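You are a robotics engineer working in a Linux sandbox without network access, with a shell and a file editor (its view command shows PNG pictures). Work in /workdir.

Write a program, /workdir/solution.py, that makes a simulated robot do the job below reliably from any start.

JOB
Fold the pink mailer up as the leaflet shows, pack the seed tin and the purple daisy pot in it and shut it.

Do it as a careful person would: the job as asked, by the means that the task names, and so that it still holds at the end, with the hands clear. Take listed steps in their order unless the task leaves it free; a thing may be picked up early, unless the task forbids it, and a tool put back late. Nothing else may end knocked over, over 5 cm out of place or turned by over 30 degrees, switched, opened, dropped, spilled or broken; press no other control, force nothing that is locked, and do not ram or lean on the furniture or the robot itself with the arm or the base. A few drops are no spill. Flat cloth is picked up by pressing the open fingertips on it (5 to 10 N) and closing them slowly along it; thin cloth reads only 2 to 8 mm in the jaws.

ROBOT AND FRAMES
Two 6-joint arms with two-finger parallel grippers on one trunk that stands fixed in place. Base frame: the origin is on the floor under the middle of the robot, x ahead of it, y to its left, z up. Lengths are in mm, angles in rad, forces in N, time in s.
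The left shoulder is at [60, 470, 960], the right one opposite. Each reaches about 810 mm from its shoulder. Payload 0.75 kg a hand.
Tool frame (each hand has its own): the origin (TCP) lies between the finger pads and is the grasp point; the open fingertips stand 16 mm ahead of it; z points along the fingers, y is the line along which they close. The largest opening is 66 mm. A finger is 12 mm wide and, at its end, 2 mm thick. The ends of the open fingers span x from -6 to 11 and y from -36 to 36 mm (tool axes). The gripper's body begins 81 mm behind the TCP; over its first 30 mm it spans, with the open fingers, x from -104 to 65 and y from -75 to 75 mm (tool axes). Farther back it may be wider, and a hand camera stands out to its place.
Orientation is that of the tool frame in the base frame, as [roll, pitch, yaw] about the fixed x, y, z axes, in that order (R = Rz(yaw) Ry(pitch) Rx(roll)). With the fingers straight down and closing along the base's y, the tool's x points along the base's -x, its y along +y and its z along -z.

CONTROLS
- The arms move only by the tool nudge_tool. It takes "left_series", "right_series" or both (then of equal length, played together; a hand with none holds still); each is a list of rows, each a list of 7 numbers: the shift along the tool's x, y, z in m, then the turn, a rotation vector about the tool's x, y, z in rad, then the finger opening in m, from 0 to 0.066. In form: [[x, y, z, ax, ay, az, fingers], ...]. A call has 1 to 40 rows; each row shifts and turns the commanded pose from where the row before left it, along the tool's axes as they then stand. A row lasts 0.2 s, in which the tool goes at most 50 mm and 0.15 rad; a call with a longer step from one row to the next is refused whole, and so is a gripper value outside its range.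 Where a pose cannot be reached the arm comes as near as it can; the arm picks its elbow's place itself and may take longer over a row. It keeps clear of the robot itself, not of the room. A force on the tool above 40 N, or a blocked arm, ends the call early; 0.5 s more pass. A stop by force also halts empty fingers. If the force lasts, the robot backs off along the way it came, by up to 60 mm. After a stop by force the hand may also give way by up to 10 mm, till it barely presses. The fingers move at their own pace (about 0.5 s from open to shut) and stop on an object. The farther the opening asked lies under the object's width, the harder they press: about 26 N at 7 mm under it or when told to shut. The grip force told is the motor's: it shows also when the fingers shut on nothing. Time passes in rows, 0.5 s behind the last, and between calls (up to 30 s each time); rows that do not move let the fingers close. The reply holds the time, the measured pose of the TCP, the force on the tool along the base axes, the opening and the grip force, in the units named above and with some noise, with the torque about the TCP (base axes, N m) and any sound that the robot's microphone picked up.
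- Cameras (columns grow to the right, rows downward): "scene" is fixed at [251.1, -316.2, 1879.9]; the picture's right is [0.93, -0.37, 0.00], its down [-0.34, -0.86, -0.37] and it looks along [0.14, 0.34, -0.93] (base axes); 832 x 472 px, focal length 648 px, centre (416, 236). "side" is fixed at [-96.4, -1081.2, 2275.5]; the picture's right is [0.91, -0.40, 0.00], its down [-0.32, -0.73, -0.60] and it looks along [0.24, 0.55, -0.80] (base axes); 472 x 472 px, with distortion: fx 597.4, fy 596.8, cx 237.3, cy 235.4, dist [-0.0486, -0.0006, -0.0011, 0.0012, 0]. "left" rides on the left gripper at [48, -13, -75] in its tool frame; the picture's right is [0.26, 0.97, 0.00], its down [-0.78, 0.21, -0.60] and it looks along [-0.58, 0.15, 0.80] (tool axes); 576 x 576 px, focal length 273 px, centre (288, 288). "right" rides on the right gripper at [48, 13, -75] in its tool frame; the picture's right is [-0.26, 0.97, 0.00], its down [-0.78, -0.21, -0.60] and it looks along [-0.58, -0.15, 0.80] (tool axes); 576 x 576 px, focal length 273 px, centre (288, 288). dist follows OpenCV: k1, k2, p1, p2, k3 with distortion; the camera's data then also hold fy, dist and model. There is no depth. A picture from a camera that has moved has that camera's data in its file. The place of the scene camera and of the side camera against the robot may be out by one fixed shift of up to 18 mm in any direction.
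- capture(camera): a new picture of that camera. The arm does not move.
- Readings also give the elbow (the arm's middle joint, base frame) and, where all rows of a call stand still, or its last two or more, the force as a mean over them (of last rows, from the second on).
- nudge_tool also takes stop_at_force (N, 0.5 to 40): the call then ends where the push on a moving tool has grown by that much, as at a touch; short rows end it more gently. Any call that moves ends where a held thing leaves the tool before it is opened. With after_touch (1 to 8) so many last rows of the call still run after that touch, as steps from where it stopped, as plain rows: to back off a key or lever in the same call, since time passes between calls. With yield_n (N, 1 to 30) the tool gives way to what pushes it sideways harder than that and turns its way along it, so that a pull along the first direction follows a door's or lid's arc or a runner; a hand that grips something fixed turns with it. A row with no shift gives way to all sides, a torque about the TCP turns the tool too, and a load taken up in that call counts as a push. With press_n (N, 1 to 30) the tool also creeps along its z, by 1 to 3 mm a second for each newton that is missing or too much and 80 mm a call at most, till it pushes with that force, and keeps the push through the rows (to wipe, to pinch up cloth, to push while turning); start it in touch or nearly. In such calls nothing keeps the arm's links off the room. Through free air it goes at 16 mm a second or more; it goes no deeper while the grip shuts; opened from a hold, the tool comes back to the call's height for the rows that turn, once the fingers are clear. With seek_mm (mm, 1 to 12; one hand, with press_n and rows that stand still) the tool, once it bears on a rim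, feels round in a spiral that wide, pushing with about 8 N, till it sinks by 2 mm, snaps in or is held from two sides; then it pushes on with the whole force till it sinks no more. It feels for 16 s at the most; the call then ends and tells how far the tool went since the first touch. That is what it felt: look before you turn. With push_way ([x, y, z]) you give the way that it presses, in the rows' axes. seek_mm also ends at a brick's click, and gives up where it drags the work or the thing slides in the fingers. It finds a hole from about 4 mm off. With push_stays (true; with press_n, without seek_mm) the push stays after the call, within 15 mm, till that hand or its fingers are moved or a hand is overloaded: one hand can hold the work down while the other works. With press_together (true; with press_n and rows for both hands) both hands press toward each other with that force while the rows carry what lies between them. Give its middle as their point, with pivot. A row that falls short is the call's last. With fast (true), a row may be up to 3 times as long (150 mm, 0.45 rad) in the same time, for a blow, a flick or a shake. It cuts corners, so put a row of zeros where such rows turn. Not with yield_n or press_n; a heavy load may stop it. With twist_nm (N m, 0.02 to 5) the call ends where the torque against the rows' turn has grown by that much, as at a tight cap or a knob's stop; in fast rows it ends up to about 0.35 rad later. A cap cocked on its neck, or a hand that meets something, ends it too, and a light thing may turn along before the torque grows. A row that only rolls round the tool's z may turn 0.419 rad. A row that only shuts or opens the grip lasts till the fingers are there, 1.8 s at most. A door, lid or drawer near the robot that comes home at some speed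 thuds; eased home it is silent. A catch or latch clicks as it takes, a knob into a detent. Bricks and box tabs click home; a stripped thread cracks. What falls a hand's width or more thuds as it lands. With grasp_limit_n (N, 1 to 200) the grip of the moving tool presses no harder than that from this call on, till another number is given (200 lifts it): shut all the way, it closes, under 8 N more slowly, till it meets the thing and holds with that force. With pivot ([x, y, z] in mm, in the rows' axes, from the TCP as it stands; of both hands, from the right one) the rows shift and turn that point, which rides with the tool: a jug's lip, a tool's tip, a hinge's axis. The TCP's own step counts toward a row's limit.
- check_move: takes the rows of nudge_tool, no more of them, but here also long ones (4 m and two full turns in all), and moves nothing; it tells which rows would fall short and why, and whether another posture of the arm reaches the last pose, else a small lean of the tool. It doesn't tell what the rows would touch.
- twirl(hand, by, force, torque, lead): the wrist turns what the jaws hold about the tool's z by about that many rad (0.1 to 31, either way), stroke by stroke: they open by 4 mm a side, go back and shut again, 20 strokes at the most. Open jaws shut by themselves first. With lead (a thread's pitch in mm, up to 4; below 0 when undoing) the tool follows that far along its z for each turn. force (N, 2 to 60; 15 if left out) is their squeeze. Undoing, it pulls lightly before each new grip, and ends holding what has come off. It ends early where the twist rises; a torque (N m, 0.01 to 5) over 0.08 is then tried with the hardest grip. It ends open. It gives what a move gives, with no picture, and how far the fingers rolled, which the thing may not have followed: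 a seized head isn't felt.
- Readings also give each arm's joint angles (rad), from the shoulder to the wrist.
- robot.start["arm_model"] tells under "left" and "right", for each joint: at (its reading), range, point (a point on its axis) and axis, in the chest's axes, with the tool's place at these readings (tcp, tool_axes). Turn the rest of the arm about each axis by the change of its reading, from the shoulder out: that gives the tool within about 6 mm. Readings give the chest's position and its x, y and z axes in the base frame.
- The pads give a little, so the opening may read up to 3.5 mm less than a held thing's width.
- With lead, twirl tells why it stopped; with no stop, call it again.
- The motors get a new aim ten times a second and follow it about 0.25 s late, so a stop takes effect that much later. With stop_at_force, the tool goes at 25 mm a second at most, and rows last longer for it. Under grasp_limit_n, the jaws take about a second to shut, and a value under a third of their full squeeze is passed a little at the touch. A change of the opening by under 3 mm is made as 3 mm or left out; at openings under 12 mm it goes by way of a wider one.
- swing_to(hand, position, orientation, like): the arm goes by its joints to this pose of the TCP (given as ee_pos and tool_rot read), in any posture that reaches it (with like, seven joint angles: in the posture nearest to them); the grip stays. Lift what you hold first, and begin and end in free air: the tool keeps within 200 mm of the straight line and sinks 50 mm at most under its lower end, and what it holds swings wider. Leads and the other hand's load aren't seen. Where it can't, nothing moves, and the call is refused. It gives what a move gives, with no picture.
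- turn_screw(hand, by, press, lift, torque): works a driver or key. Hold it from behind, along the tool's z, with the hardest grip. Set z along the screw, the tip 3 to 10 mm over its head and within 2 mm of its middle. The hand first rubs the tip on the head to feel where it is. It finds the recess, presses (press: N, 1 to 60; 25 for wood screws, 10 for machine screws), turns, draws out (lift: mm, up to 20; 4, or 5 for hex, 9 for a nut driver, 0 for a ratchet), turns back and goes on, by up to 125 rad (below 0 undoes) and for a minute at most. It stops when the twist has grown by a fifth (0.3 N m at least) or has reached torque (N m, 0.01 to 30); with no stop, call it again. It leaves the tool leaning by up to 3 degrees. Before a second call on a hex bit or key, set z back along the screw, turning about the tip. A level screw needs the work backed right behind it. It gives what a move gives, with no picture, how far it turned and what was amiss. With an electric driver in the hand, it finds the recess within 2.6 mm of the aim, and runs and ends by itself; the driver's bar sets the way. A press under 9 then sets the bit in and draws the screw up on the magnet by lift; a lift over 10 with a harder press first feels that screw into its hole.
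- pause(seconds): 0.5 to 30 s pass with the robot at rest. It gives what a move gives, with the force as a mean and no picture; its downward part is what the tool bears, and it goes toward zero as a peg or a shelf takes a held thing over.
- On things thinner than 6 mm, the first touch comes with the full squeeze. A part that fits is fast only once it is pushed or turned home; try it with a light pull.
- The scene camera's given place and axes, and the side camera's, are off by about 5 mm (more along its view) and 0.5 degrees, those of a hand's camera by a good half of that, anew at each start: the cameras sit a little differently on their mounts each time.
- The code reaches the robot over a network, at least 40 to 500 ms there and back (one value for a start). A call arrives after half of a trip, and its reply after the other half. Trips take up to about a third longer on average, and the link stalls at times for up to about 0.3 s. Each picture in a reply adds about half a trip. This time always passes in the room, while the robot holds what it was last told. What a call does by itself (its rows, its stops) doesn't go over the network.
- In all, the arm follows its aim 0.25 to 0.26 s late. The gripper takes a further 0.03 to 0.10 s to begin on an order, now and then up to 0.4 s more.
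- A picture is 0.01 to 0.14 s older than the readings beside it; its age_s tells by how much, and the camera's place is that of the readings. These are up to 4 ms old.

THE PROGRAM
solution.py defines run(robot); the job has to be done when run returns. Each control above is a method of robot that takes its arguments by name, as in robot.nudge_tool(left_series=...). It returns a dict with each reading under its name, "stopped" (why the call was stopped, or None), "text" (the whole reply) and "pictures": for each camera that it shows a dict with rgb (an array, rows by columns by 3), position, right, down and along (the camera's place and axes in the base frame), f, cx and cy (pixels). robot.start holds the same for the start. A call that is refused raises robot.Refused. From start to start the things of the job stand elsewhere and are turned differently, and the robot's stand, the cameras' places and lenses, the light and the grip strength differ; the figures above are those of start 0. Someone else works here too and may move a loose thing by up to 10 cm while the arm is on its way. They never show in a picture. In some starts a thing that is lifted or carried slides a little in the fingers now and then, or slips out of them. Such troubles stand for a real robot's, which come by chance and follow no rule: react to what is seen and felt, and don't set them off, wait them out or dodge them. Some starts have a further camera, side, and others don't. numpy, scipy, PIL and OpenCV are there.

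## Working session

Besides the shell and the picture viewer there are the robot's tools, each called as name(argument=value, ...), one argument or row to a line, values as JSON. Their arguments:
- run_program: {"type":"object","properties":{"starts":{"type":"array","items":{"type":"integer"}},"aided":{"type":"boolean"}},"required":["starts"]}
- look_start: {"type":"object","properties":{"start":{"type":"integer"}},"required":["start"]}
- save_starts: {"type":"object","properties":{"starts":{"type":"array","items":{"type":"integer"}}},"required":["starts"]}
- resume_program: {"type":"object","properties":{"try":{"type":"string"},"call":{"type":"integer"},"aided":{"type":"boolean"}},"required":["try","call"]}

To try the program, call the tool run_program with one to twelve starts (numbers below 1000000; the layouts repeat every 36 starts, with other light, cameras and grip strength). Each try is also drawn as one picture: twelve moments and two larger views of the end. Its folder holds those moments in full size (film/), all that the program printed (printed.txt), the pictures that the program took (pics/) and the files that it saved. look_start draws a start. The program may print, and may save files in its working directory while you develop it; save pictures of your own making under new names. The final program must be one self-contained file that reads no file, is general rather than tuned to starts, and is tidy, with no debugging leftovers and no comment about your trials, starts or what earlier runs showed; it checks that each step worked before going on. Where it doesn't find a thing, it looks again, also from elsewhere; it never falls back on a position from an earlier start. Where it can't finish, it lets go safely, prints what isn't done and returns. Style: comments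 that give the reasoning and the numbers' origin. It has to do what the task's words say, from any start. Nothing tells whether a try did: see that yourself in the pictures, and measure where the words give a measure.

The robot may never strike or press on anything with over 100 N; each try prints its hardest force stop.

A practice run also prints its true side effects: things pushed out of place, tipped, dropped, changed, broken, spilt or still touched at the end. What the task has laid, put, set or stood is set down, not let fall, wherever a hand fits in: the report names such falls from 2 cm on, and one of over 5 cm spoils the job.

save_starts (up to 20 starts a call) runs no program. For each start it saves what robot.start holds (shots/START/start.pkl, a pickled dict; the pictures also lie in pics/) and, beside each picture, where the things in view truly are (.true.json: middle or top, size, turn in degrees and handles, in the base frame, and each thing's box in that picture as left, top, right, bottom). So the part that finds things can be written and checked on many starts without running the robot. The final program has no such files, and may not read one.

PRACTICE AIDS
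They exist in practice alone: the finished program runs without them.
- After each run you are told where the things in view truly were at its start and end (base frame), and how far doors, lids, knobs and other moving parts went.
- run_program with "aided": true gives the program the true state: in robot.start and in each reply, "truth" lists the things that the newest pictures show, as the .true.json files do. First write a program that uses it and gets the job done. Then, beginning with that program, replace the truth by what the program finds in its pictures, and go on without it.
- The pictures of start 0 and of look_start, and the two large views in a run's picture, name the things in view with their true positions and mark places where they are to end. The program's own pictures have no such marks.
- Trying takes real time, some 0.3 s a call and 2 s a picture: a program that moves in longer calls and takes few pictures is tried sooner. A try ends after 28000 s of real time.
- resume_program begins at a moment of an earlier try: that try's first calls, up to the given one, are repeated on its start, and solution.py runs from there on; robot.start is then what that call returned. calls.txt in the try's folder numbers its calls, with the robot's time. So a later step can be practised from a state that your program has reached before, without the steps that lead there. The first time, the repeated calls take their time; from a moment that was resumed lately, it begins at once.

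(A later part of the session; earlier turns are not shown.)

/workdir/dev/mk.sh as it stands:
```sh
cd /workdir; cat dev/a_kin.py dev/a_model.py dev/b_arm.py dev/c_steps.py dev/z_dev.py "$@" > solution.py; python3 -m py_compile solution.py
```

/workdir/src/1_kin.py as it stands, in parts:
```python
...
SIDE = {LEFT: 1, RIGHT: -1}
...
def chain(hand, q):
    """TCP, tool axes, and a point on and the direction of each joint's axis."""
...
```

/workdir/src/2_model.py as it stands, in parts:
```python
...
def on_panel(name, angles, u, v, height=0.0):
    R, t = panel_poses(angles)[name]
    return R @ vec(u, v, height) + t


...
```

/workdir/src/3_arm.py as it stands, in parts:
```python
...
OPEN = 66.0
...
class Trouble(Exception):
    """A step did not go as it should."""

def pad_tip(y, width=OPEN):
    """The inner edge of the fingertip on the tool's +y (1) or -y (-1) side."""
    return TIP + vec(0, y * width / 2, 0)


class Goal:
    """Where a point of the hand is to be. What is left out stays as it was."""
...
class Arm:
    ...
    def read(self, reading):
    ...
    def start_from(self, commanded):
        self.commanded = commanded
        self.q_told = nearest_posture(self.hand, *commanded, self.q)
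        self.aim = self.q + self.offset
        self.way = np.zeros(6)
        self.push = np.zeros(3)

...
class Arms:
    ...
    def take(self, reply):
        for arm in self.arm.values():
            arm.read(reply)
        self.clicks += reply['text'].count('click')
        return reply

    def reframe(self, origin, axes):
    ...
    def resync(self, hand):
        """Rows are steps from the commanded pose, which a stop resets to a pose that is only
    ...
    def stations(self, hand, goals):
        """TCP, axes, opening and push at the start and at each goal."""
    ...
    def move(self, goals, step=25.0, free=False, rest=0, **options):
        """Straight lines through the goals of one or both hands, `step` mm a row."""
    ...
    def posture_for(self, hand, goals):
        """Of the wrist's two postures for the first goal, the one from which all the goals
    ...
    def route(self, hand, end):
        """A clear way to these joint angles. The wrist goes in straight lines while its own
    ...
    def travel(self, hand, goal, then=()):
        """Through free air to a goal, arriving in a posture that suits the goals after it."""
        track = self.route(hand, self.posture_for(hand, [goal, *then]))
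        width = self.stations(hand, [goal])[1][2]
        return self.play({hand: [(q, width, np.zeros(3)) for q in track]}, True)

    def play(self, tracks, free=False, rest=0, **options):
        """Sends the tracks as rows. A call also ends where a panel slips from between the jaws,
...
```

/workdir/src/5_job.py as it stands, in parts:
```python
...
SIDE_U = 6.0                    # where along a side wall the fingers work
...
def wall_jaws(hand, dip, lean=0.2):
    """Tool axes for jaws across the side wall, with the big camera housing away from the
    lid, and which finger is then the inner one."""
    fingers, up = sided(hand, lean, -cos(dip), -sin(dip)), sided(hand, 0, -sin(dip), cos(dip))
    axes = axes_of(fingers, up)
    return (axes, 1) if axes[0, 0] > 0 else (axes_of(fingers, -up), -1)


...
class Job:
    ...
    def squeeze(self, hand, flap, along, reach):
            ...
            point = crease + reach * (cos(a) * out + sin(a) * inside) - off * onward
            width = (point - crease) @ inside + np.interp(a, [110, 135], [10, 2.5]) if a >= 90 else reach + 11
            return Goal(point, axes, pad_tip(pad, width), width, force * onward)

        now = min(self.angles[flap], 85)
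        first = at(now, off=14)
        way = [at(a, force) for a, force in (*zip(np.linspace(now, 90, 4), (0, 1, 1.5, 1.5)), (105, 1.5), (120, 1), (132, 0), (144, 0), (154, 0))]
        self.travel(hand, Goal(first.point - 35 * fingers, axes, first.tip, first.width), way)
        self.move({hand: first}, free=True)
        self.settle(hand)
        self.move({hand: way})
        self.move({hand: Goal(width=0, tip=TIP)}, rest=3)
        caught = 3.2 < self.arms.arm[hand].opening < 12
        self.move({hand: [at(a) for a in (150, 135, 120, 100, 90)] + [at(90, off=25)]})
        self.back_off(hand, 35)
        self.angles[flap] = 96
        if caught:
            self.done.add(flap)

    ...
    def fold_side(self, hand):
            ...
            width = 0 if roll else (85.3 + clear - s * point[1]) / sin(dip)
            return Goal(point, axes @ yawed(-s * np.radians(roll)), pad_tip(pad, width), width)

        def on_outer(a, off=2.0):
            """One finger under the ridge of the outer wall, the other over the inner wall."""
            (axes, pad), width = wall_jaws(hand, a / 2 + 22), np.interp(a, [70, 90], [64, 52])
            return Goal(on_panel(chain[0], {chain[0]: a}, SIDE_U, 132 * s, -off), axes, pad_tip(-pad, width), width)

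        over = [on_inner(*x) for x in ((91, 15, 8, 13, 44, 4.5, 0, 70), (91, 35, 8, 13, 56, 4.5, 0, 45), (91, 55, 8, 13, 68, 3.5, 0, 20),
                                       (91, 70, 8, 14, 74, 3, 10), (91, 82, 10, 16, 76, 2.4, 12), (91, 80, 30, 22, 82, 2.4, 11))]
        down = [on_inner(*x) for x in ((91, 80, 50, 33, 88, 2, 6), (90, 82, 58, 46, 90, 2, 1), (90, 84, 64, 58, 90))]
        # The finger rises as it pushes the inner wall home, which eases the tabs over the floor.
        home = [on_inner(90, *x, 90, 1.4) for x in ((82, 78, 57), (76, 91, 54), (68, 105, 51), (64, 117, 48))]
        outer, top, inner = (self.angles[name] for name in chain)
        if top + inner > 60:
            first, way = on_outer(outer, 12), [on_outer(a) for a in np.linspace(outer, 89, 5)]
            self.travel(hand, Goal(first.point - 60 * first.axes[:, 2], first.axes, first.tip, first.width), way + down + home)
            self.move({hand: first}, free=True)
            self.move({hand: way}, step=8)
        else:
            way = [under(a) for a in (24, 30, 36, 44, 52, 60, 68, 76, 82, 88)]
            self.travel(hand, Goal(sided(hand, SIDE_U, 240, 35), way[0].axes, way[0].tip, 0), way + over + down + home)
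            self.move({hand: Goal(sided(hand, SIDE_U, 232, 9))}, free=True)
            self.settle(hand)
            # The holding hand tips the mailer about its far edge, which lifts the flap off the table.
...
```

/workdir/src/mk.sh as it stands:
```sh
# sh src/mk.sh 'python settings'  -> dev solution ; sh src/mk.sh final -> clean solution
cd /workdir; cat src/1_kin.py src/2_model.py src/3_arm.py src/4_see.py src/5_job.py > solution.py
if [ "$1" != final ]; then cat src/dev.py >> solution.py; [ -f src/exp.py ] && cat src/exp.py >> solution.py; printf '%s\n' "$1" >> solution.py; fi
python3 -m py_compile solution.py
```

```bash
cd /workdir; python3 - <<'E'
def rep(a,b,n=1):
    global s
    assert s.count(a)==n,(a,s.count(a))
    s=s.replace(a,b)
p='src/5_job.py'; s=open(p).read()
a=s.index("        def on_outer(a, off=2.0):"); b=s.index("        over = [on_inner")
s=s[:a]+'''        def on_outer(a, off=2.0):
            """A wall that has sprung open again: one finger behind its ridge, the other over the inner wall."""
            (axes, pad), width = wall_jaws(hand, np.interp(a, [60, 89], [68, 72])), np.interp(a, [70, 89], [OPEN, 52])
            point = on_panel(chain[0], {chain[0]: a}, SIDE_U, 148.2 * s, -off) + 14 * axes[:, 2]
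            return Goal(point, axes, pad_tip(-pad, width), width)

'''+s[b:]
rep("first, way = on_outer(outer, 12), [on_outer(a) for a in np.linspace(outer, 89, 5)]","first, way = on_outer(outer, 7), [on_outer(a) for a in np.linspace(outer, 89, 5)]")
rep("Goal(first.point - 60 * first.axes[:, 2], first.axes, first.tip, first.width), way + down + home)","Goal(first.point - 50 * first.axes[:, 2], first.axes, first.tip, first.width), way + down + home)")
rep('''            self.move({hand: first}, free=True)
            self.move({hand: way}, step=8)
        else:''','''            self.move({hand: [first, *way]}, step=8)
        else:''')
open(p,'w').write(s)
p='src/3_arm.py'; s=open(p).read()
rep('''def pad_tip(y''','''class FellShort(Trouble):
    """An arm did not get to a pose, though nothing was in its way."""


def pad_tip(y''')
rep('''        track = self.route(hand, self.posture_for(hand, [goal, *then]))
        width = self.stations(hand, [goal])[1][2]
        return self.play({hand: [(q, width, np.zeros(3)) for q in track]}, True)
''','''        for last in (False, True):
            track = self.route(hand, self.posture_for(hand, [goal, *then]))
            width = self.stations(hand, [goal])[1][2]
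            try:
                return self.play({hand: [(q, width, np.zeros(3)) for q in track]}, True)
            except FellShort:
                if last:
                    raise
                self.resync(hand)
''')
rep('''                for arm in self.arm.values():
                    arm.start_from(arm.measured)
                    arm.sure = False
                raise Trouble(reply['stopped'] or 'an arm fell short of its pose')
''','''                for h in SIDE if reply['stopped'] else tracks:
                    self.arm[h].start_from(self.arm[h].measured)
                    self.arm[h].sure = False
                raise Trouble(reply['stopped']) if reply['stopped'] else FellShort('an arm fell short of its pose')
''')
open(p,'w').write(s)
E
grep -h 'approached as far' runs/070_start33/*.txt | head -3 | cut -c1-600; sh src/mk.sh ''; OMP_NUM_THREADS=1 python3 src/fake.py 18
```

```text
#    >> 445 right hand out of reach, approached as far as the arm can: row 20 (row 20: the arm can't take that pose from this posture; short by 15.0 mm 
   >> 445 right hand out of reach, approached as far as the arm can: row 20 (row 20: the arm can't take that pose from this posture; short by 15.0 mm 
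18 dry 365 950 ['JUMP left 0 [ 1.   0.9  0.3 -0.   2.   1. ] [1.  0.7 0.6 0.  1.9 0.9]', 'ALL DONE'] [ 556. -260.] [ 644. -308.] 100
```

run_program(
  starts=[43,54,50,48,57],
  aided=true,
)

```text
start 43: the program ran to its end; ended at 1768 s after 886 calls; force stops 0; side effects: gift box left side is still touched; gift box left roll is still touched; picture: runs/071_start43/film.png
truly, at the start (base frame, mm): pink mailer middle [384.0, 85.0, 741.0], turned -68.0 degrees; seed tin middle [313.0, -127.0, 749.0], turned -131.0 degrees; pink mailer inside top [387.0, 87.0, 743.0], turned -68.0 degrees; purple daisy pot middle [637.0, -179.0, 758.0], turned -119.0 degrees; pink mailer left outer wall middle [341.0, 193.0, 741.0], turned to -0.0 degrees (shut 90.0, open 0.0); pink mailer left front ear middle [266.0, 150.0, 741.0], turned to -0.0 degrees (shut 90.0, open 0.0); pink mailer front wall middle [304.0, 53.0, 741.0], turned to 0.0 degrees (shut 90.0, open 0.0); pink mailer left wall top middle [327.0, 226.0, 741.0], turned to 0.0 degrees (shut 90.0, open 0.0); pink mailer left back ear middle [424.0, 213.0, 741.0], turned to 0.0 degrees (shut 90.0, open 0.0); pink mailer left inner wall middle [314.0, 259.0, 741.0], turned to 0.0 degrees (shut 90.0, open 0.0); pink mailer back wall middle [464.0, 117.0, 741.0], turned to -0.0 degrees (shut 90.0, open 0.0); pink mailer right front ear middle [343.0, -43.0, 741.0], turned to -0.0 degrees (shut 90.0, open 0.0); pink mailer right outer wall middle [427.0, -22.0, 741.0], turned to -0.0 degrees (shut 90.0, open 0.0); pink mailer right back ear middle [501.0, 20.0, 741.0], turned to 0.0 degrees (shut 90.0, open 0.0); pink mailer left lid wing middle [507.0, 238.0, 741.0], turned to 0.0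 degrees (shut 90.0, open 0.0); pink mailer right inner wall middle [453.0, -88.0, 741.0], turned to 0.0 degrees (shut 90.0, open 0.0)
truly, at the end (base frame, mm): pink mailer middle [389.0, 37.0, 752.0], turned -86.0 degrees; seed tin middle [366.0, 54.0, 760.0], turned -154.0 degrees; pink mailer inside top [393.0, 37.0, 754.0], turned -86.0 degrees; purple daisy pot middle [406.0, 72.0, 767.0], turned -95.0 degrees; pink mailer left front ear middle [353.0, 118.0, 773.0], turned to 89.5 degrees (shut 90.0, open 0.0); pink mailer left outer wall middle [383.0, 124.0, 774.0], turned to 89.6 degrees (shut 90.0, open 0.0); pink mailer left inner wall middle [384.0, 117.0, 775.0], turned to 86.0 degrees (shut 90.0, open 0.0); pink mailer left wall top middle [383.0, 125.0, 806.0], turned to 93.4 degrees (shut 90.0, open 0.0); pink mailer left back ear middle [413.0, 122.0, 773.0], turned to 89.5 degrees (shut 90.0, open 0.0); pink mailer front wall middle [335.0, 38.0, 784.0], turned to 90.0 degrees (shut 90.0, open 0.0); pink mailer left lid wing middle [413.0, 121.0, 860.0], turned to 99.8 degrees (shut 90.0, open 0.0); pink mailer back wall middle [442.0, 45.0, 785.0], turned to 90.5 degrees (shut 90.0, open 0.0); pink mailer lid middle [441.0, 55.0, 869.0], turned to 0.1 degrees (shut 90.0, open 0.0); pink mailer right inner wall middle [394.0, -34.0, 794.0], turned to 86.2 degrees (shut 90.0, open 0.0); pink mailer right front ear middle [364.0, -40.0, 793.0], turned to 89.6 degrees (shut 90.0, open 0.0); pink mailer right outer wall middle [394.0, -42.0, 795.0], turned to 89.6 degrees (shut 90.0, open 0.0)
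truly, parts that move: pink mailer left outer wall turns from 90 (shut) to 0 (open) degrees: -0 at the start, -0 to 90.7 on the way, 89.6 at the end; pink mailer left front ear turns from 90 (shut) to 0 (open) degrees: -0 at the start, -15.8 to 172 on the way, 89.5 at the end; pink mailer front wall turns from 90 (shut) to 0 (open) degrees: 0 at the start, 0 to 145.3 on the way, 90 at the end; pink mailer left wall top turns from 90 (shut) to 0 (open) degrees: 0 at the start, 0 to 94.6 on the way, 93.4 at the end; pink mailer left back ear turns from 90 (shut) to 0 (open) degrees: 0 at the start, -19.1 to 172 on the way, 89.5 at the end; pink mailer left inner wall turns from 90 (shut) to 0 (open) degrees: 0 at the start, 0 to 109.4 on the way, 86 at the end; pink mailer back wall turns from 90 (shut) to 0 (open) degrees: -0 at the start, -0 to 150.1 on the way, 90.5 at the end; pink mailer right front ear turns from 90 (shut) to 0 (open) degrees: -0 at the start, -15.9 to 172 on the way, 89.6 at the end

start 54: the program ran to its end; ended at 1541 s after 953 calls; force stops 0; side effects: none; picture: runs/071_start54/film.png
truly, at the start (base frame, mm): pink mailer middle [236.0, 3.0, 741.0], turned -98.0 degrees; seed tin middle [274.0, -280.0, 749.0], turned 0.0 degrees; pink mailer inside top [240.0, 3.0, 743.0], turned -98.0 degrees; purple daisy pot middle [469.0, -247.0, 758.0], turned 94.0 degrees; pink mailer back wall middle [322.0, -9.0, 741.0], turned to -0.0 degrees (shut 90.0, open 0.0); pink mailer left back ear middle [336.0, 94.0, 741.0], turned to 0.0 degrees (shut 90.0, open 0.0); pink mailer left outer wall middle [253.0, 118.0, 741.0], turned to -0.0 degrees (shut 90.0, open 0.0); pink mailer lid middle [406.0, -21.0, 741.0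], turned to -0.0 degrees (shut 90.0, open 0.0); pink mailer right back ear middle [306.0, -112.0, 741.0], turned to 0.0 degrees (shut 90.0, open 0.0); pink mailer front wall middle [151.0, 16.0, 741.0], turned to 0.0 degrees (shut 90.0, open 0.0); pink mailer left wall top middle [258.0, 154.0, 741.0], turned to 0.0 degrees (shut 90.0, open 0.0); pink mailer left lid wing middle [420.0, 73.0, 741.0], turned to 0.0 degrees (shut 90.0, open 0.0); pink mailer right outer wall middle [220.0, -111.0, 741.0], turned to -0.0 degrees (shut 90.0, open 0.0); pink mailer left front ear middle [167.0, 118.0, 741.0], turned to -0.0 degrees (shut 90.0, open 0.0); pink mailer right lid wing middle [392.0, -116.0, 741.0], turned to 0.0 degrees (shut 90.0, open 0.0); pink mailer left inner wall middle [263.0, 188.0, 741.0], turned to 0.0 degrees (shut 90.0, open 0.0)
truly, at the end (base frame, mm): pink mailer middle [509.0, 140.0, 741.0], turned -67.0 degrees; seed tin middle [497.0, 99.0, 752.0], turned -28.0 degrees; pink mailer inside top [513.0, 142.0, 743.0], turned -67.0 degrees; purple daisy pot middle [539.0, 95.0, 761.0], turned 116.0 degrees; pink mailer right lid wing middle [547.0, 78.0, 846.0], turned to 90.5 degrees (shut 90.0, open 0.0); pink mailer left lid wing middle [492.0, 210.0, 846.0], turned to 93.0 degrees (shut 90.0, open 0.0); pink mailer right wall top middle [540.0, 67.0, 806.0], turned to 93.7 degrees (shut 90.0, open 0.0); tea towel middle [483.0, 396.0, 758.0], its own corners [[476.0, 409.0, 741.0], [430.0, 304.0, 745.0], [438.0, 311.0, 754.0], [591.0, 472.0, 741.0]], 30% lying open; pink mailer left wall top middle [478.0, 214.0, 806.0], turned to 94.3 degrees (shut 90.0, open 0.0); pink mailer right outer wall middle [542.0, 63.0, 774.0], turned to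 89.6 degrees (shut 90.0, open 0.0); pink mailer tuck flap middle [495.0, 135.0, 896.0], turned to 82.4 degrees (shut 90.0, open 0.0); leaflet middle [698.0, -8.0, 873.0], turned -99.0 degrees; pink mailer left back ear middle [505.0, 226.0, 772.0], turned to 89.5 degrees (shut 90.0, open 0.0); pink mailer right inner wall middle [539.0, 70.0, 774.0], turned to 85.7 degrees (shut 90.0, open 0.0); pink mailer lid middle [539.0, 153.0, 855.0], turned to 21.8 degrees (shut 90.0, open 0.0); pink mailer left outer wall middle [477.0, 217.0, 774.0], turned to 89.6 degrees (shut 90.0, open 0.0)
truly, parts that move: pink mailer back wall turns from 90 (shut) to 0 (open) degrees: -0 at the start, -0 to 149.7 on the way, 90.9 at the end; pink mailer left back ear turns from 90 (shut) to 0 (open) degrees: 0 at the start, -16.9 to 172 on the way, 89.5 at the end; pink mailer left outer wall turns from 90 (shut) to 0 (open) degrees: -0 at the start, -0 to 90.7 on the way, 89.6 at the end; pink mailer lid turns from 90 (shut) to 0 (open) degrees: -0 at the start, -9.7 to 52.4 on the way, 21.8 at the end; pink mailer right back ear turns from 90 (shut) to 0 (open) degrees: 0 at the start, -29 to 172 on the way, 89.5 at the end; pink mailer front wall turns from 90 (shut) to 0 (open) degrees: 0 at the start, 0 to 145.1 on the way, 89.5 at the end; pink mailer left wall top turns from 90 (shut) to 0 (open) degrees: 0 at the start, 0 to 95 on the way, 94.3 at the end; pink mailer left lid wing turns from 90 (shut) to 0 (open) degrees: 0 at the start, -3.1 to 172 on the way, 93 at the end

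start 50: the program ran to its end; ended at 337 s after 209 calls; force stops 0; side effects: gift box lid is still touched; picture: runs/071_start50/film.png
truly, at the start (base frame, mm): pink mailer middle [328.0, 94.0, 741.0], turned -126.0 degrees; seed tin middle [320.0, -174.0, 749.0], turned 6.0 degrees; pink mailer inside top [331.0, 91.0, 743.0], turned -126.0 degrees; purple daisy pot middle [490.0, -187.0, 758.0], turned 74.0 degrees; pink mailer front wall middle [258.0, 144.0, 741.0], turned to 0.0 degrees (shut 90.0, open 0.0); pink mailer left front ear middle [320.0, 228.0, 741.0], turned to -0.0 degrees (shut 90.0, open 0.0); pink mailer left outer wall middle [396.0, 188.0, 741.0], turned to -0.0 degrees (shut 90.0, open 0.0); pink mailer left wall top middle [417.0, 217.0, 741.0], turned to 0.0 degrees (shut 90.0, open 0.0); pink mailer back wall middle [398.0, 43.0, 741.0], turned to -0.0 degrees (shut 90.0, open 0.0); pink mailer left back ear middle [458.0, 128.0, 741.0], turned to 0.0 degrees (shut 90.0, open 0.0); pink mailer left inner wall middle [438.0, 245.0, 741.0], turned to 0.0 degrees (shut 90.0, open 0.0); pink mailer right front ear middle [198.0, 60.0, 741.0], turned to -0.0 degrees (shut 90.0, open 0.0); pink mailer right back ear middle [336.0, -40.0, 741.0], turned to 0.0 degrees (shut 90.0, open 0.0); pink mailer right outer wall middle [260.0, 0.0, 741.0], turned to -0.0 degrees (shut 90.0, open 0.0); pink mailer right lid wing middle [410.0, -85.0, 741.0], turned to 0.0 degrees (shut 90.0, open 0.0); pink mailer right inner wall middle [218.0, -58.0, 741.0], turned to 0.0 degrees (shut 90.0, open 0.0)
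truly, at the end (base frame, mm): pink mailer middle [320.0, 30.0, 742.0], turned -93.0 degrees; seed tin middle [559.0, -209.0, 749.0], turned 4.0 degrees; pink mailer inside top [324.0, 30.0, 743.0], turned -93.0 degrees; purple daisy pot middle [648.0, -201.0, 758.0], turned 72.0 degrees; pink mailer right lid wing middle [486.0, -74.0, 742.0], turned to 0.1 degrees (shut 90.0, open 0.0); pink mailer lid middle [491.0, 22.0, 741.0], turned to 0.0 degrees (shut 90.0, open 0.0); pink mailer right back ear middle [400.0, -78.0, 742.0], turned to 0.1 degrees (shut 90.0, open 0.0); pink mailer back wall middle [406.0, 26.0, 741.0], turned to -0.0 degrees (shut 90.0, open 0.0); pink mailer tuck flap middle [572.0, 18.0, 742.0], turned to 0.0 degrees (shut 90.0, open 0.0); pink mailer left lid wing middle [496.0, 118.0, 741.0], turned to -0.0 degrees (shut 90.0, open 0.0); pink mailer right outer wall middle [314.0, -86.0, 742.0], turned to 0.0 degrees (shut 90.0, open 0.0); pink mailer left back ear middle [410.0, 130.0, 742.0], turned to 0.0 degrees (shut 90.0, open 0.0); pink mailer right wall top middle [313.0, -122.0, 742.0], turned to 0.3 degrees (shut 90.0, open 0.0); pink mailer right inner wall middle [311.0, -157.0, 742.0], turned to -0.0 degrees (shut 90.0, open 0.0); pink mailer left inner wall middle [329.0, 217.0, 742.0], turned to -0.0 degrees (shut 90.0, open 0.0); pink mailer left wall top middle [327.0, 182.0, 742.0], turned to 0.1 degrees (shut 90.0, open 0.0)
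truly, parts that move: pink mailer front wall turns from 90 (shut) to 0 (open) degrees: 0 at the start, 0 to 0 on the way, 0 at the end; pink mailer left front ear turns from 90 (shut) to 0 (open) degrees: -0 at the start, -0 to -0 on the way, 0 at the end; pink mailer left outer wall turns from 90 (shut) to 0 (open) degrees: -0 at the start, -0 to -0 on the way, -0 at the end; pink mailer left wall top turns from 90 (shut) to 0 (open) degrees: 0 at the start, 0 to 0.1 on the way, 0.1 at the end; pink mailer back wall turns from 90 (shut) to 0 (open) degrees: -0 at the start, -0 to -0 on the way, -0 at the end; pink mailer left back ear turns from 90 (shut) to 0 (open) degrees: 0 at the start, 0 to 0 on the way, 0 at the end; pink mailer left inner wall turns from 90 (shut) to 0 (open) degrees: 0 at the start, 0 to 0 on the way, -0 at the end; pink mailer right front ear turns from 90 (shut) to 0 (open) degrees: -0 at the start, -0 to -0 on the way, 0 at the end

start 48: the program ran to its end; ended at 1303 s after 729 calls; force stops 1, the hardest at 40 N; side effects: gift box left side is still touched; gift box left roll is still touched; picture: runs/071_start48/film.png
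truly, at the start (base frame, mm): pink mailer middle [301.0, 15.0, 741.0], turned -87.0 degrees; seed tin middle [578.0, -105.0, 749.0], turned -116.0 degrees; pink mailer inside top [305.0, 15.0, 743.0], turned -87.0 degrees; purple daisy pot middle [452.0, -187.0, 758.0], turned -37.0 degrees; pink mailer right inner wall middle [312.0, -172.0, 741.0], turned to 0.0 degrees (shut 90.0, open 0.0); pink mailer left back ear middle [379.0, 124.0, 741.0], turned to 0.0 degrees (shut 90.0, open 0.0); pink mailer left outer wall middle [294.0, 131.0, 741.0], turned to -0.0 degrees (shut 90.0, open 0.0); pink mailer back wall middle [387.0, 20.0, 741.0], turned to -0.0 degrees (shut 90.0, open 0.0); pink mailer right back ear middle [392.0, -84.0, 741.0], turned to 0.0 degrees (shut 90.0, open 0.0); pink mailer left wall top middle [292.0, 167.0, 741.0], turned to 0.0 degrees (shut 90.0, open 0.0); pink mailer right lid wing middle [477.0, -71.0, 741.0], turned to 0.0 degrees (shut 90.0, open 0.0); pink mailer right wall top middle [309.0, -137.0, 741.0], turned to 0.0 degrees (shut 90.0, open 0.0); pink mailer left lid wing middle [466.0, 121.0, 741.0], turned to 0.0 degrees (shut 90.0, open 0.0); pink mailer left inner wall middle [290.0, 202.0, 741.0], turned to 0.0 degrees (shut 90.0, open 0.0); pink mailer left front ear middle [210.0, 114.0, 741.0], turned to -0.0 degrees (shut 90.0, open 0.0); pink mailer lid middle [472.0, 25.0, 741.0], turned to -0.0 degrees (shut 90.0, open 0.0)
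truly, at the end (base frame, mm): pink mailer middle [379.0, 37.0, 756.0], turned -81.0 degrees; seed tin middle [352.0, 83.0, 758.0], turned -128.0 degrees; pink mailer inside top [383.0, 37.0, 757.0], turned -81.0 degrees; purple daisy pot middle [396.0, 96.0, 766.0], turned -19.0 degrees; pink mailer left front ear middle [336.0, 115.0, 773.0], turned to 89.5 degrees (shut 90.0, open 0.0); pink mailer left outer wall middle [366.0, 123.0, 774.0], turned to 89.6 degrees (shut 90.0, open 0.0); pink mailer left inner wall middle [367.0, 117.0, 775.0], turned to 87.7 degrees (shut 90.0, open 0.0); pink mailer left wall top middle [365.0, 126.0, 806.0], turned to 91.6 degrees (shut 90.0, open 0.0); pink mailer left back ear middle [396.0, 124.0, 772.0], turned to 89.5 degrees (shut 90.0, open 0.0); pink mailer front wall middle [325.0, 34.0, 788.0], turned to 89.9 degrees (shut 90.0, open 0.0); pink mailer left lid wing middle [402.0, 132.0, 862.0], turned to 91.8 degrees (shut 90.0, open 0.0); pink mailer back wall middle [431.0, 51.0, 788.0], turned to 90.5 degrees (shut 90.0, open 0.0); pink mailer lid middle [436.0, 66.0, 871.0], turned to -8.4 degrees (shut 90.0, open 0.0); pink mailer right inner wall middle [390.0, -32.0, 801.0], turned to 86.3 degrees (shut 90.0, open 0.0); pink mailer right front ear middle [361.0, -40.0, 801.0], turned to 90.0 degrees (shut 90.0, open 0.0); pink mailer right outer wall middle [391.0, -39.0, 803.0], turned to 89.6 degrees (shut 90.0, open 0.0)
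truly, parts that move: pink mailer right inner wall turns from 90 (shut) to 0 (open) degrees: 0 at the start, 0 to 109.6 on the way, 86.3 at the end; pink mailer left back ear turns from 90 (shut) to 0 (open) degrees: 0 at the start, -17.9 to 172 on the way, 89.5 at the end; pink mailer left outer wall turns from 90 (shut) to 0 (open) degrees: -0 at the start, -0 to 90.4 on the way, 89.6 at the end; pink mailer back wall turns from 90 (shut) to 0 (open) degrees: -0 at the start, -0 to 150.3 on the way, 90.5 at the end; pink mailer right back ear turns from 90 (shut) to 0 (open) degrees: 0 at the start, -31.2 to 172 on the way, 90 at the end; pink mailer left wall top turns from 90 (shut) to 0 (open) degrees: 0 at the start, 0 to 97.8 on the way, 91.6 at the end; pink mailer right lid wing turns from 90 (shut) to 0 (open) degrees: 0 at the start, 0 to 52.7 on the way, 30.2 at the end; pink mailer right wall top turns from 90 (shut) to 0 (open) degrees: 0 at the start, 0 to 99 on the way, 93 at the end

start 57: the program ran to its end; ended at 1038 s after 637 calls; force stops 0; side effects: gift box right side is still touched; gift box right roll is still touched; picture: runs/071_start57/film.png
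truly, at the start (base frame, mm): pink mailer middle [344.0, 71.0, 741.0], turned -89.0 degrees; seed tin middle [460.0, -129.0, 749.0], turned 55.0 degrees; pink mailer inside top [348.0, 71.0, 743.0], turned -89.0 degrees; purple daisy pot middle [611.0, -109.0, 758.0], turned -142.0 degrees; pink mailer right inner wall middle [347.0, -116.0, 741.0], turned to 0.0 degrees (shut 90.0, open 0.0); pink mailer right wall top middle [346.0, -80.0, 741.0], turned to 0.0 degrees (shut 90.0, open 0.0); pink mailer right back ear middle [430.0, -31.0, 741.0], turned to 0.0 degrees (shut 90.0, open 0.0); pink mailer right outer wall middle [345.0, -45.0, 741.0], turned to -0.0 degrees (shut 90.0, open 0.0); pink mailer left outer wall middle [342.0, 187.0, 741.0], turned to -0.0 degrees (shut 90.0, open 0.0); pink mailer left front ear middle [257.0, 174.0, 741.0], turned to -0.0 degrees (shut 90.0, open 0.0); pink mailer left wall top middle [341.0, 223.0, 741.0], turned to 0.0 degrees (shut 90.0, open 0.0); pink mailer right lid wing middle [517.0, -22.0, 741.0], turned to 0.0 degrees (shut 90.0, open 0.0); pink mailer left inner wall middle [341.0, 258.0, 741.0], turned to 0.0 degrees (shut 90.0, open 0.0); pink mailer front wall middle [258.0, 70.0, 741.0], turned to -0.0 degrees (shut 90.0, open 0.0); pink mailer left back ear middle [427.0, 176.0, 741.0], turned to 0.0 degrees (shut 90.0, open 0.0); pink mailer back wall middle [430.0, 73.0, 741.0], turned to -0.0 degrees (shut 90.0, open 0.0)
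truly, at the end (base frame, mm): pink mailer middle [396.0, 6.0, 758.0], turned -96.0 degrees; seed tin middle [379.0, -44.0, 758.0], turned 36.0 degrees; pink mailer inside top [400.0, 5.0, 759.0], turned -96.0 degrees; purple daisy pot middle [418.0, -31.0, 771.0], turned -164.0 degrees; pink mailer right front ear middle [358.0, -76.0, 773.0], turned to 89.5 degrees (shut 90.0, open 0.0); pink mailer right inner wall middle [388.0, -75.0, 775.0], turned to 88.1 degrees (shut 90.0, open 0.0); pink mailer right outer wall middle [387.0, -82.0, 773.0], turned to 89.6 degrees (shut 90.0, open 0.0); pink mailer right wall top middle [387.0, -85.0, 806.0], turned to 91.3 degrees (shut 90.0, open 0.0); pink mailer right back ear middle [417.0, -82.0, 772.0], turned to 89.5 degrees (shut 90.0, open 0.0); pink mailer front wall middle [342.0, 5.0, 789.0], turned to 89.9 degrees (shut 90.0, open 0.0); pink mailer back wall middle [449.0, -6.0, 790.0], turned to 90.8 degrees (shut 90.0, open 0.0); pink mailer right lid wing middle [446.0, -117.0, 854.0], turned to -1.3 degrees (shut 90.0, open 0.0); pink mailer lid middle [455.0, -23.0, 872.0], turned to -9.2 degrees (shut 90.0, open 0.0); pink mailer left inner wall middle [403.0, 73.0, 806.0], turned to 99.6 degrees (shut 90.0, open 0.0); pink mailer left front ear middle [374.0, 81.0, 804.0], turned to 90.0 degrees (shut 90.0, open 0.0); pink mailer left outer wall middle [404.0, 81.0, 806.0], turned to 89.7 degrees (shut 90.0, open 0.0)
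truly, parts that move: pink mailer right inner wall turns from 90 (shut) to 0 (open) degrees: 0 at the start, 0 to 109.5 on the way, 88.1 at the end; pink mailer right wall top turns from 90 (shut) to 0 (open) degrees: 0 at the start, 0 to 99.1 on the way, 91.3 at the end; pink mailer right back ear turns from 90 (shut) to 0 (open) degrees: 0 at the start, -27.2 to 172 on the way, 89.5 at the end; pink mailer right outer wall turns from 90 (shut) to 0 (open) degrees: -0 at the start, -0.1 to 90.4 on the way, 89.6 at the end; pink mailer left outer wall turns from 90 (shut) to 0 (open) degrees: -0 at the start, -0 to 90.7 on the way, 89.7 at the end; pink mailer left front ear turns from 90 (shut) to 0 (open) degrees: -0 at the start, -12.4 to 172 on the way, 90 at the end; pink mailer left wall top turns from 90 (shut) to 0 (open) degrees: 0 at the start, 0 to 88.4 on the way, 79.7 at the end; pink mailer right lid wing turns from 90 (shut) to 0 (open) degrees: 0 at the start, -1.4 to 0.4 on the way, -1.3 at the end
```

```bash
cd /workdir; for s in 43 54 50 48 57; do echo == $s; grep -v 'left the tool\|find the\|aside\|cal \[' runs/071_start$s/sum.txt | cut -c1-130 | head -40; done
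```

```text
== 43
c116 prise up a lid wing [325  28   3] LW=33
c139 raise the back wall [325  28   4] back=34 LW=26
c180 bend the front wall [383  23   0] front=26
c203 fold the back wall [372  26  -5] back=87 LBE=-14 LW=11 RBE=-14
c236 fold the front wall [389  21  -1] front=79 LFE=-6 RFE=-6
c268 fold the left back ear [390  21  -1] back=78 LBE=93
c331 fold the left front ear [391  18   0] LFE=101
c363 fold the right back ear [391  18   0] back=72 RBE=93
c384 fold the right front ear [391  19   0] RFE=101
   >> 423 heard: click, click
c430 fold the left side wall [396  16   2] front=90 back=88 LO=90 LT=80 LI=99 LFE=90 LBE=90 LW=2
c430 latch the left side wall [396  16   2]
c440 lean the lid back [397  16   1] lid=-8
   >> 474 heard: click, click
c481 fold the right side wall [400  15   1] RO=90 RT=81 RI=98 RFE=90 RBE=90
c481 latch the right side wall [400  15   1]
c481 lean the lid back [400  15   1]
c516 pack the seed tin [401  15   2]
c545 pack the purple daisy pot [401  15   2]
c564 bend the tuck flap [401  14   1] tuck=67 RT=94 RI=86
c710 fold the left lid wing [400  19  -3] LW=101
NOT DONE fold the right lid wing
== 54
c132 prise up a lid wing [316  33  -1] LW=30
c155 raise the back wall [315  33  -1] back=35 LW=25
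c194 bend the front wall [387  22  -1] front=26
c220 fold the back wall [369  29  -5] back=85 LBE=-12 LW=8 RBE=-12
c260 fold the front wall [394  21  -1] front=76 LFE=-4 RFE=-4
c292 fold the left back ear [394  21  -1] back=80 LBE=93
c313 fold the left front ear [394  21  -1] front=72 LFE=101
c346 fold the right back ear [394  21  -1] back=76 RBE=94
c367 fold the right front ear [395  21   0] RFE=93
   >> 408 heard: click, click
c415 fold the left side wall [397  18   0] front=90 back=88 LO=90 LT=81 LI=98 LFE=90 LBE=90 LW=1
c415 latch the left side wall [397  18   0]
c425 lean the lid back [397  18   0] lid=-9
   >> 456 heard: click, click
c463 fold the right side wall [396  17   0] RO=90 RT=82 RI=97 RFE=90 RBE=90
c463 latch the right side wall [396  17   0]
c463 lean the lid back [396  17   0]
c499 pack the seed tin [396  17   0]
c528 pack the purple daisy pot [396  17   0]
c547 bend the tuck flap [396  17   0] lid=-5 tuck=67 RT=95 RI=85
c698 fold the left lid wing [396  11  -2] LW=93
c844 fold the right lid wing [396  38   1] lid=4 LT=94 LI=86 RW=93
trying again to shut the lid: the right arm cannot reach [482.9  60.9 830.7]
trying again to shut the lid: the right arm cannot reach [483.3  60.8 830.7]
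NOT DONE shut the lid
== 50
NOT DONE prise up a lid wing
== 48
c121 prise up a lid wing [316  27   0] LW=36
c147 raise the back wall [316  27   0] back=37 LW=25
c184 bend the front wall [389  25   0] front=27
c207 fold the back wall [374  29  -5] back=86 LBE=-14 LW=10 RBE=-14
c242 fold the front wall [393  22  -1] front=74
c271 fold the left back ear [393  22  -1] back=79 LBE=92
c290 fold the left front ear [393  22  -1] front=67 LFE=92
c320 fold the right back ear [392  22  -2] RBE=95
c341 fold the right front ear [393  23  -2] RFE=101
   >> 382 heard: click, click
c389 fold the left side wall [390  22  -1] front=90 back=88 LO=90 LT=81 LI=98 LW=2 RFE=86
c389 latch the left side wall [390  22  -1]
c399 lean the lid back [390  22  -1] lid=-8
   >> 423 stopped in row 4 (right hand): the force on the tool passed its limit at 40 N (the readings are from after the stop); th
trying again to fold the right side wall: stopped in row 4 (right hand): the force on the tool passed its limit at 40 N (the readi
   >> 460 heard: click, click
c467 fold the right side wall [385  26  -3] RO=90 RT=81 RI=98 RBE=90
c467 latch the right side wall [385  26  -3]
c467 lean the lid back [385  26  -3]
c501 pack the seed tin [385  25  -2]
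c528 pack the purple daisy pot [385  25  -2]
c546 bend the tuck flap [386  25  -3] tuck=67 RT=95 RI=86
c562 fold the left lid wing [386  25  -3] LW=93
NOT DONE fold the right lid wing
== 57
c101 prise up a lid wing [323  40  -1] LW=32
c124 raise the back wall [324  40  -1] back=34 LW=25
c168 bend the front wall [390  23   0] front=26
c192 fold the back wall [375  27  -3] back=85 LBE=-10 LW=8 RBE=-10
c232 fold the front wall [388  20  -1] front=76
c264 fold the left back ear [388  20  -1] back=78 LBE=93
c283 fold the left front ear [389  19  -1] front=72 LFE=101
c316 fold the right back ear [391  20   0] back=74 RBE=92
c337 fold the right front ear [392  21   0] RFE=101
   >> 379 heard: click, click
c386 fold the left side wall [396  20   1] front=89 back=88 LO=90 LT=80 LI=99 LFE=90 LBE=90 LW=1
c386 latch the left side wall [396  20   1]
c396 lean the lid back [396  20   1] lid=-8
   >> 430 heard: click, click
c437 fold the right side wall [396  19  -1] RO=90 RT=81 RI=98 RFE=90
c437 latch the right side wall [396  19  -1]
c437 lean the lid back [396  19  -1]
c468 pack the seed tin [397  20   0]
c497 pack the purple daisy pot [397  20   0]
c516 bend the tuck flap [398  20   0] tuck=68 RT=92 RI=89
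NOT DONE fold the left lid wing
```

```bash
cd /workdir; awk '/-- bend the tuck/,/NOT DONE/' runs/071_start57/out.txt | grep -v 'left the tool' | cut -c1-150 | head -36; echo; awk '/-- prise/,/NOT DONE/' runs/071_start50/out.txt | grep -v 'left the tool' | cut -c1-150 | tail -n +12 | head -48
```

```text
-- bend the tuck flap
498 bear_down.travel |r [-30 -90 91] e[-2 -1 -2] F[-2 -1 3] w49.9
499 press.bear_down |r [-30 -79 72] e[-2 -3 -1] F[-3 -3 3] w49.9
501 press.bear_down |r [-28 -76 62] e[0 -1 -5] F[0 0 15] w51.8 RT=86 RI=94
505 LOOK [398.   20.1   0. ] 
506 grip.travel |l [77 100 225] e[0 2 1] F[-7 2 1] w49.9 RT=90 RI=90
507 bend_tuck.grip |l [75 55 208] e[-1 -2 0] F[-6 4 1] w49.9
508 grip.pinch |l [75 55 208] e[0 -2 1] F[-3 1 1] w1.9
510 bend_tuck |l [27 54 184] e[-2 -3 0] F[0 0 0] w1.9 lid=-6 tuck=75
511 bend_tuck.back_off |l [30 55 187] e[1 -2 2] F[-1 0 -4] w35.8 tuck=68
512 bend_tuck.back_off |l [10 107 193] e[2 0 1] F[5 -3 -5] w35.8
516 LOOK [398.   19.9   0. ] tuck=68 lid=-6
# c516 bend the tuck flap [398  20   0] tuck=68 RT=92 RI=89
-- fold the left lid wing
517 fold_wing.travel |l [60 153 134] e[0 3 1] F[-5 1 3] w39.7 RT=92
518 fold_wing |l [58 90 118] e[-2 -2 -1] F[-5 2 3] w39.7
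519 fold_wing |l [60 91 118] e[0 -1 -1] F[-2 1 2] w5.8
520 fold_wing |l [45 83 121] e[0 -1 0] F[4 -3 -6] w5.8 box(1,-2,-0,t0) back=91 LW=46 RI=88
521 fold_wing.back_off |l [44 83 121] e[0 -1 1] F[3 -3 -4] w29.8 box(1,-2,-0,t0)
522 fold_wing.back_off |l [-5 123 146] e[2 -2 0] F[4 -3 -6] w29.8 box(1,-2,-0,t0)
523 squeeze.travel |l [45 137 119] e[-1 1 0] F[-6 1 3] w43.8 box(1,-2,-0,t0)
524 fold_wing.squeeze |l [45 105 104] e[0 0 0] F[-6 2 2] w43.8 box(1,-2,-0,t0)
525 fold_wing.squeeze |l [47 48 103] e[5 5 -1] F[-4 4 3] w19.5 box(-7,-13,3,t10)
526 fold_wing.squeeze |l [52 43 102] e[0 0 -1] F[-5 3 2] box(-6,-13,2,t9)
527 fold_wing.squeeze |l [29 97 106] e[3 0 0] F[6 -3 -5] w43.2 box(-19,-10,10,t11)
528 squeeze.back_off |l [52 140 128] e[2 -1 0] F[6 -4 -4] w43.2 box(-19,-10,10,t11)
532 LOOK [379.2   9.4  10.2] LW=46 lid=-6
533 look.release |r [-18 -76 93] e[3 1 0] F[5 3 -5] w49.9 box(17,-0,-12,t0)
538 LOOK [398.7  10.3   1. ] front=90
539 hold_front.travel |r [-57 -61 88] e[-3 0 -4] F[-3 -4 1] w49.9 lid=-8
540 put_in_place.hold_front |r [-55 -41 46] e[-1 -1 -1] F[-4 -5 2] w49.9
541 put_in_place.hold_front |r [-55 -40 45] e[0 0 -1] F[4 5 -3] w8.6
542 hold_front.pinch |r [-55 -40 45] e[-1 0 -1] F[5 5 0] w1.9
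543 put_in_place.hold_front |r [-54 -40 46] e[1 0 0] F[-4 -6 2] w1.9 box(3,1,0,t0)
544 put_in_place.hold_front |r [-54 -39 45] e[1 1 -1] F[-2 -4 17] w1.9 box(3,1,0,t0)
547 LOOK [394.2  21.    0.2] front=90

98 put_in_place.slide |l [-26 56 1] e[-4 0 -4] F[4 -1 1] |r [157 -103 4] e[0 0 -1] F[-1 -3 14] box(25,-52,24,t0)
99 slide.release |l [-23 54 35] e[-1 -2 0] F[4 -1 -4] box(25,-52,24,t0)
100 slide.release |r [157 -101 36] e[1 2 1] F[2 6 -4] box(24,-52,24,t0)
105 LOOK [322.   41.8 -10.5] 
106 bear_down.travel |l [29 126 34] e[-1 1 -1] F[-3 2 2]
107 slide.bear_down |l [28 126 12] e[-2 1 1] F[-3 3 3]
109 slide.bear_down |l [30 127 1] e[0 2 -4] F[-2 0 9]
110 bear_down.travel |r [30 -125 36] e[0 0 1] F[-2 -3 3]
111 slide.bear_down |r [31 -125 11] e[1 0 0] F[-1 -3 3]
112 slide.bear_down |r [30 -125 4] e[0 0 -1] F[-4 -6 17]
113 put_in_place.slide |l [-7 113 2] e[-9 -2 -3] F[6 0 3] |r [48 -130 4] e[0 0 -1] F[-10 -1 18] box(0,-10,7,t0)
114 put_in_place.slide |l [-9 111 2] e[-11 -5 -3] F[1 0 0] |r [48 -130 3] e[1 0 -2] F[-8 0 19] box(1,-9,7,t0)
115 put_in_place.slide |l [-5 115 2] e[-7 -1 -3] F[-2 1 0] |r [49 -130 4] e[1 0 -1] F[-4 8 19] box(1,-10,7,t0)
116 put_in_place.slide |l [2 118 3] e[0 2 -2] F[-2 1 -1] |r [49 -131 4] e[1 -1 -1] F[-1 11 20] box(1,-10,7,t0)
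117 put_in_place.slide |l [-1 122 1] e[-3 4 -4] F[2 -2 0] |r [49 -131 4] e[0 0 -1] F[-2 -4 17] box(1,-11,7,t0)
118 slide.release |l [1 119 34] e[-1 1 -1] F[2 -3 -4] box(1,-11,7,t0)
119 slide.release |r [51 -129 36] e[2 2 1] F[3 5 -4] box(2,-10,7,t0)
124 LOOK [322.   31.7  -3.4] 
125 bear_down.travel |r [171 -51 35] e[1 1 0] F[-4 -5 3]
126 press.bear_down |r [170 -52 10] e[0 0 -1] F[-5 -4 4]
127 press.bear_down |r [170 -52 4] e[0 0 -1] F[0 -2 17]
130 LOOK [322.1  31.5  -3.6] 
131 prise.travel |l [181 138 47] e[-1 0 2] F[-9 6 1]
132 prise_wing.prise |l [180 138 3] e[-2 1 -3] F[1 0 3]
136 prise_wing.prise |l [183 135 -1] e[1 0 -1] F[-2 1 9]
137 prise_wing.prise |l [159 85 -1] e[-23 -44 1] F[-7 7 4]
138 prise_wing.prise |l [183 137 50] e[1 3 3] F[10 -7 -3]
142 LOOK [322.   31.2  -3.4] LW=0
143 look.release |r [172 -49 38] e[2 2 3] F[5 6 -5]
147 LOOK [322.   31.7  -3.4] 
148 bear_down.travel |l [31 125 35] e[1 0 0] F[-3 2 3]
149 slide.bear_down |l [30 125 11] e[0 0 0] F[-3 2 3]
150 slide.bear_down |l [29 127 1] e[-1 2 -4] F[-2 1 8]
151 bear_down.travel |r [29 -126 34] e[-1 -1 -1] F[-3 -4 3]
152 slide.bear_down |r [31 -127 12] e[1 -2 1] F[-2 -3 4]
155 slide.bear_down |r [29 -126 3] e[-1 -1 -2] F[-6 -5 20]
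156 put_in_place.slide |l [9 125 2] e[-7 1 -3] F[8 0 3] |r [29 -126 4] e[-1 -1 -1] F[-5 -3 18] box(-2,-0,1,t0)
157 put_in_place.slide |l [4 122 2] e[-11 -3 -3] F[0 1 1] |r [29 -126 3] e[-1 -1 -2] F[-5 -5 20] box(-2,-0,1,t0)
158 put_in_place.slide |l [11 124 4] e[-5 -1 -1] F[-1 1 0] |r [29 -126 4] e[-1 -1 -1] F[-5 -3 19] box(-2,-0,1,t0)
159 put_in_place.slide |l [15 125 4] e[-1 0 -1] F[-1 1 -1] |r [29 -126 4] e[-1 -1 -1] F[-4 -3 20] box(-2,-0,1,t0)
160 put_in_place.slide |l [11 129 2] e[-4 4 -3] F[2 -3 0] |r [29 -128 4] e[-1 -2 -1] F[5 6 1] box(-2,-1,1,t0)
161 slide.release |l [10 124 36] e[-5 -1 1] F[2 -2 -4] box(-2,-1,1,t0)
162 slide.release |r [29 -125 37] e[0 0 2] F[3 4 -5] box(-2,-1,1,t0)
167 LOOK [320.   30.3  -2.7] 
168 bear_down.travel |r [169 -53 34] e[-1 -1 -1] F[-6 -5 3]
169 press.bear_down |r [170 -51 11] e[0 1 0] F[-4 -4 4]
170 press.bear_down |r [171 -51 4] e[1 1 -1] F[-2 -2 17]
173 LOOK [320.   30.3  -2.6] 
```

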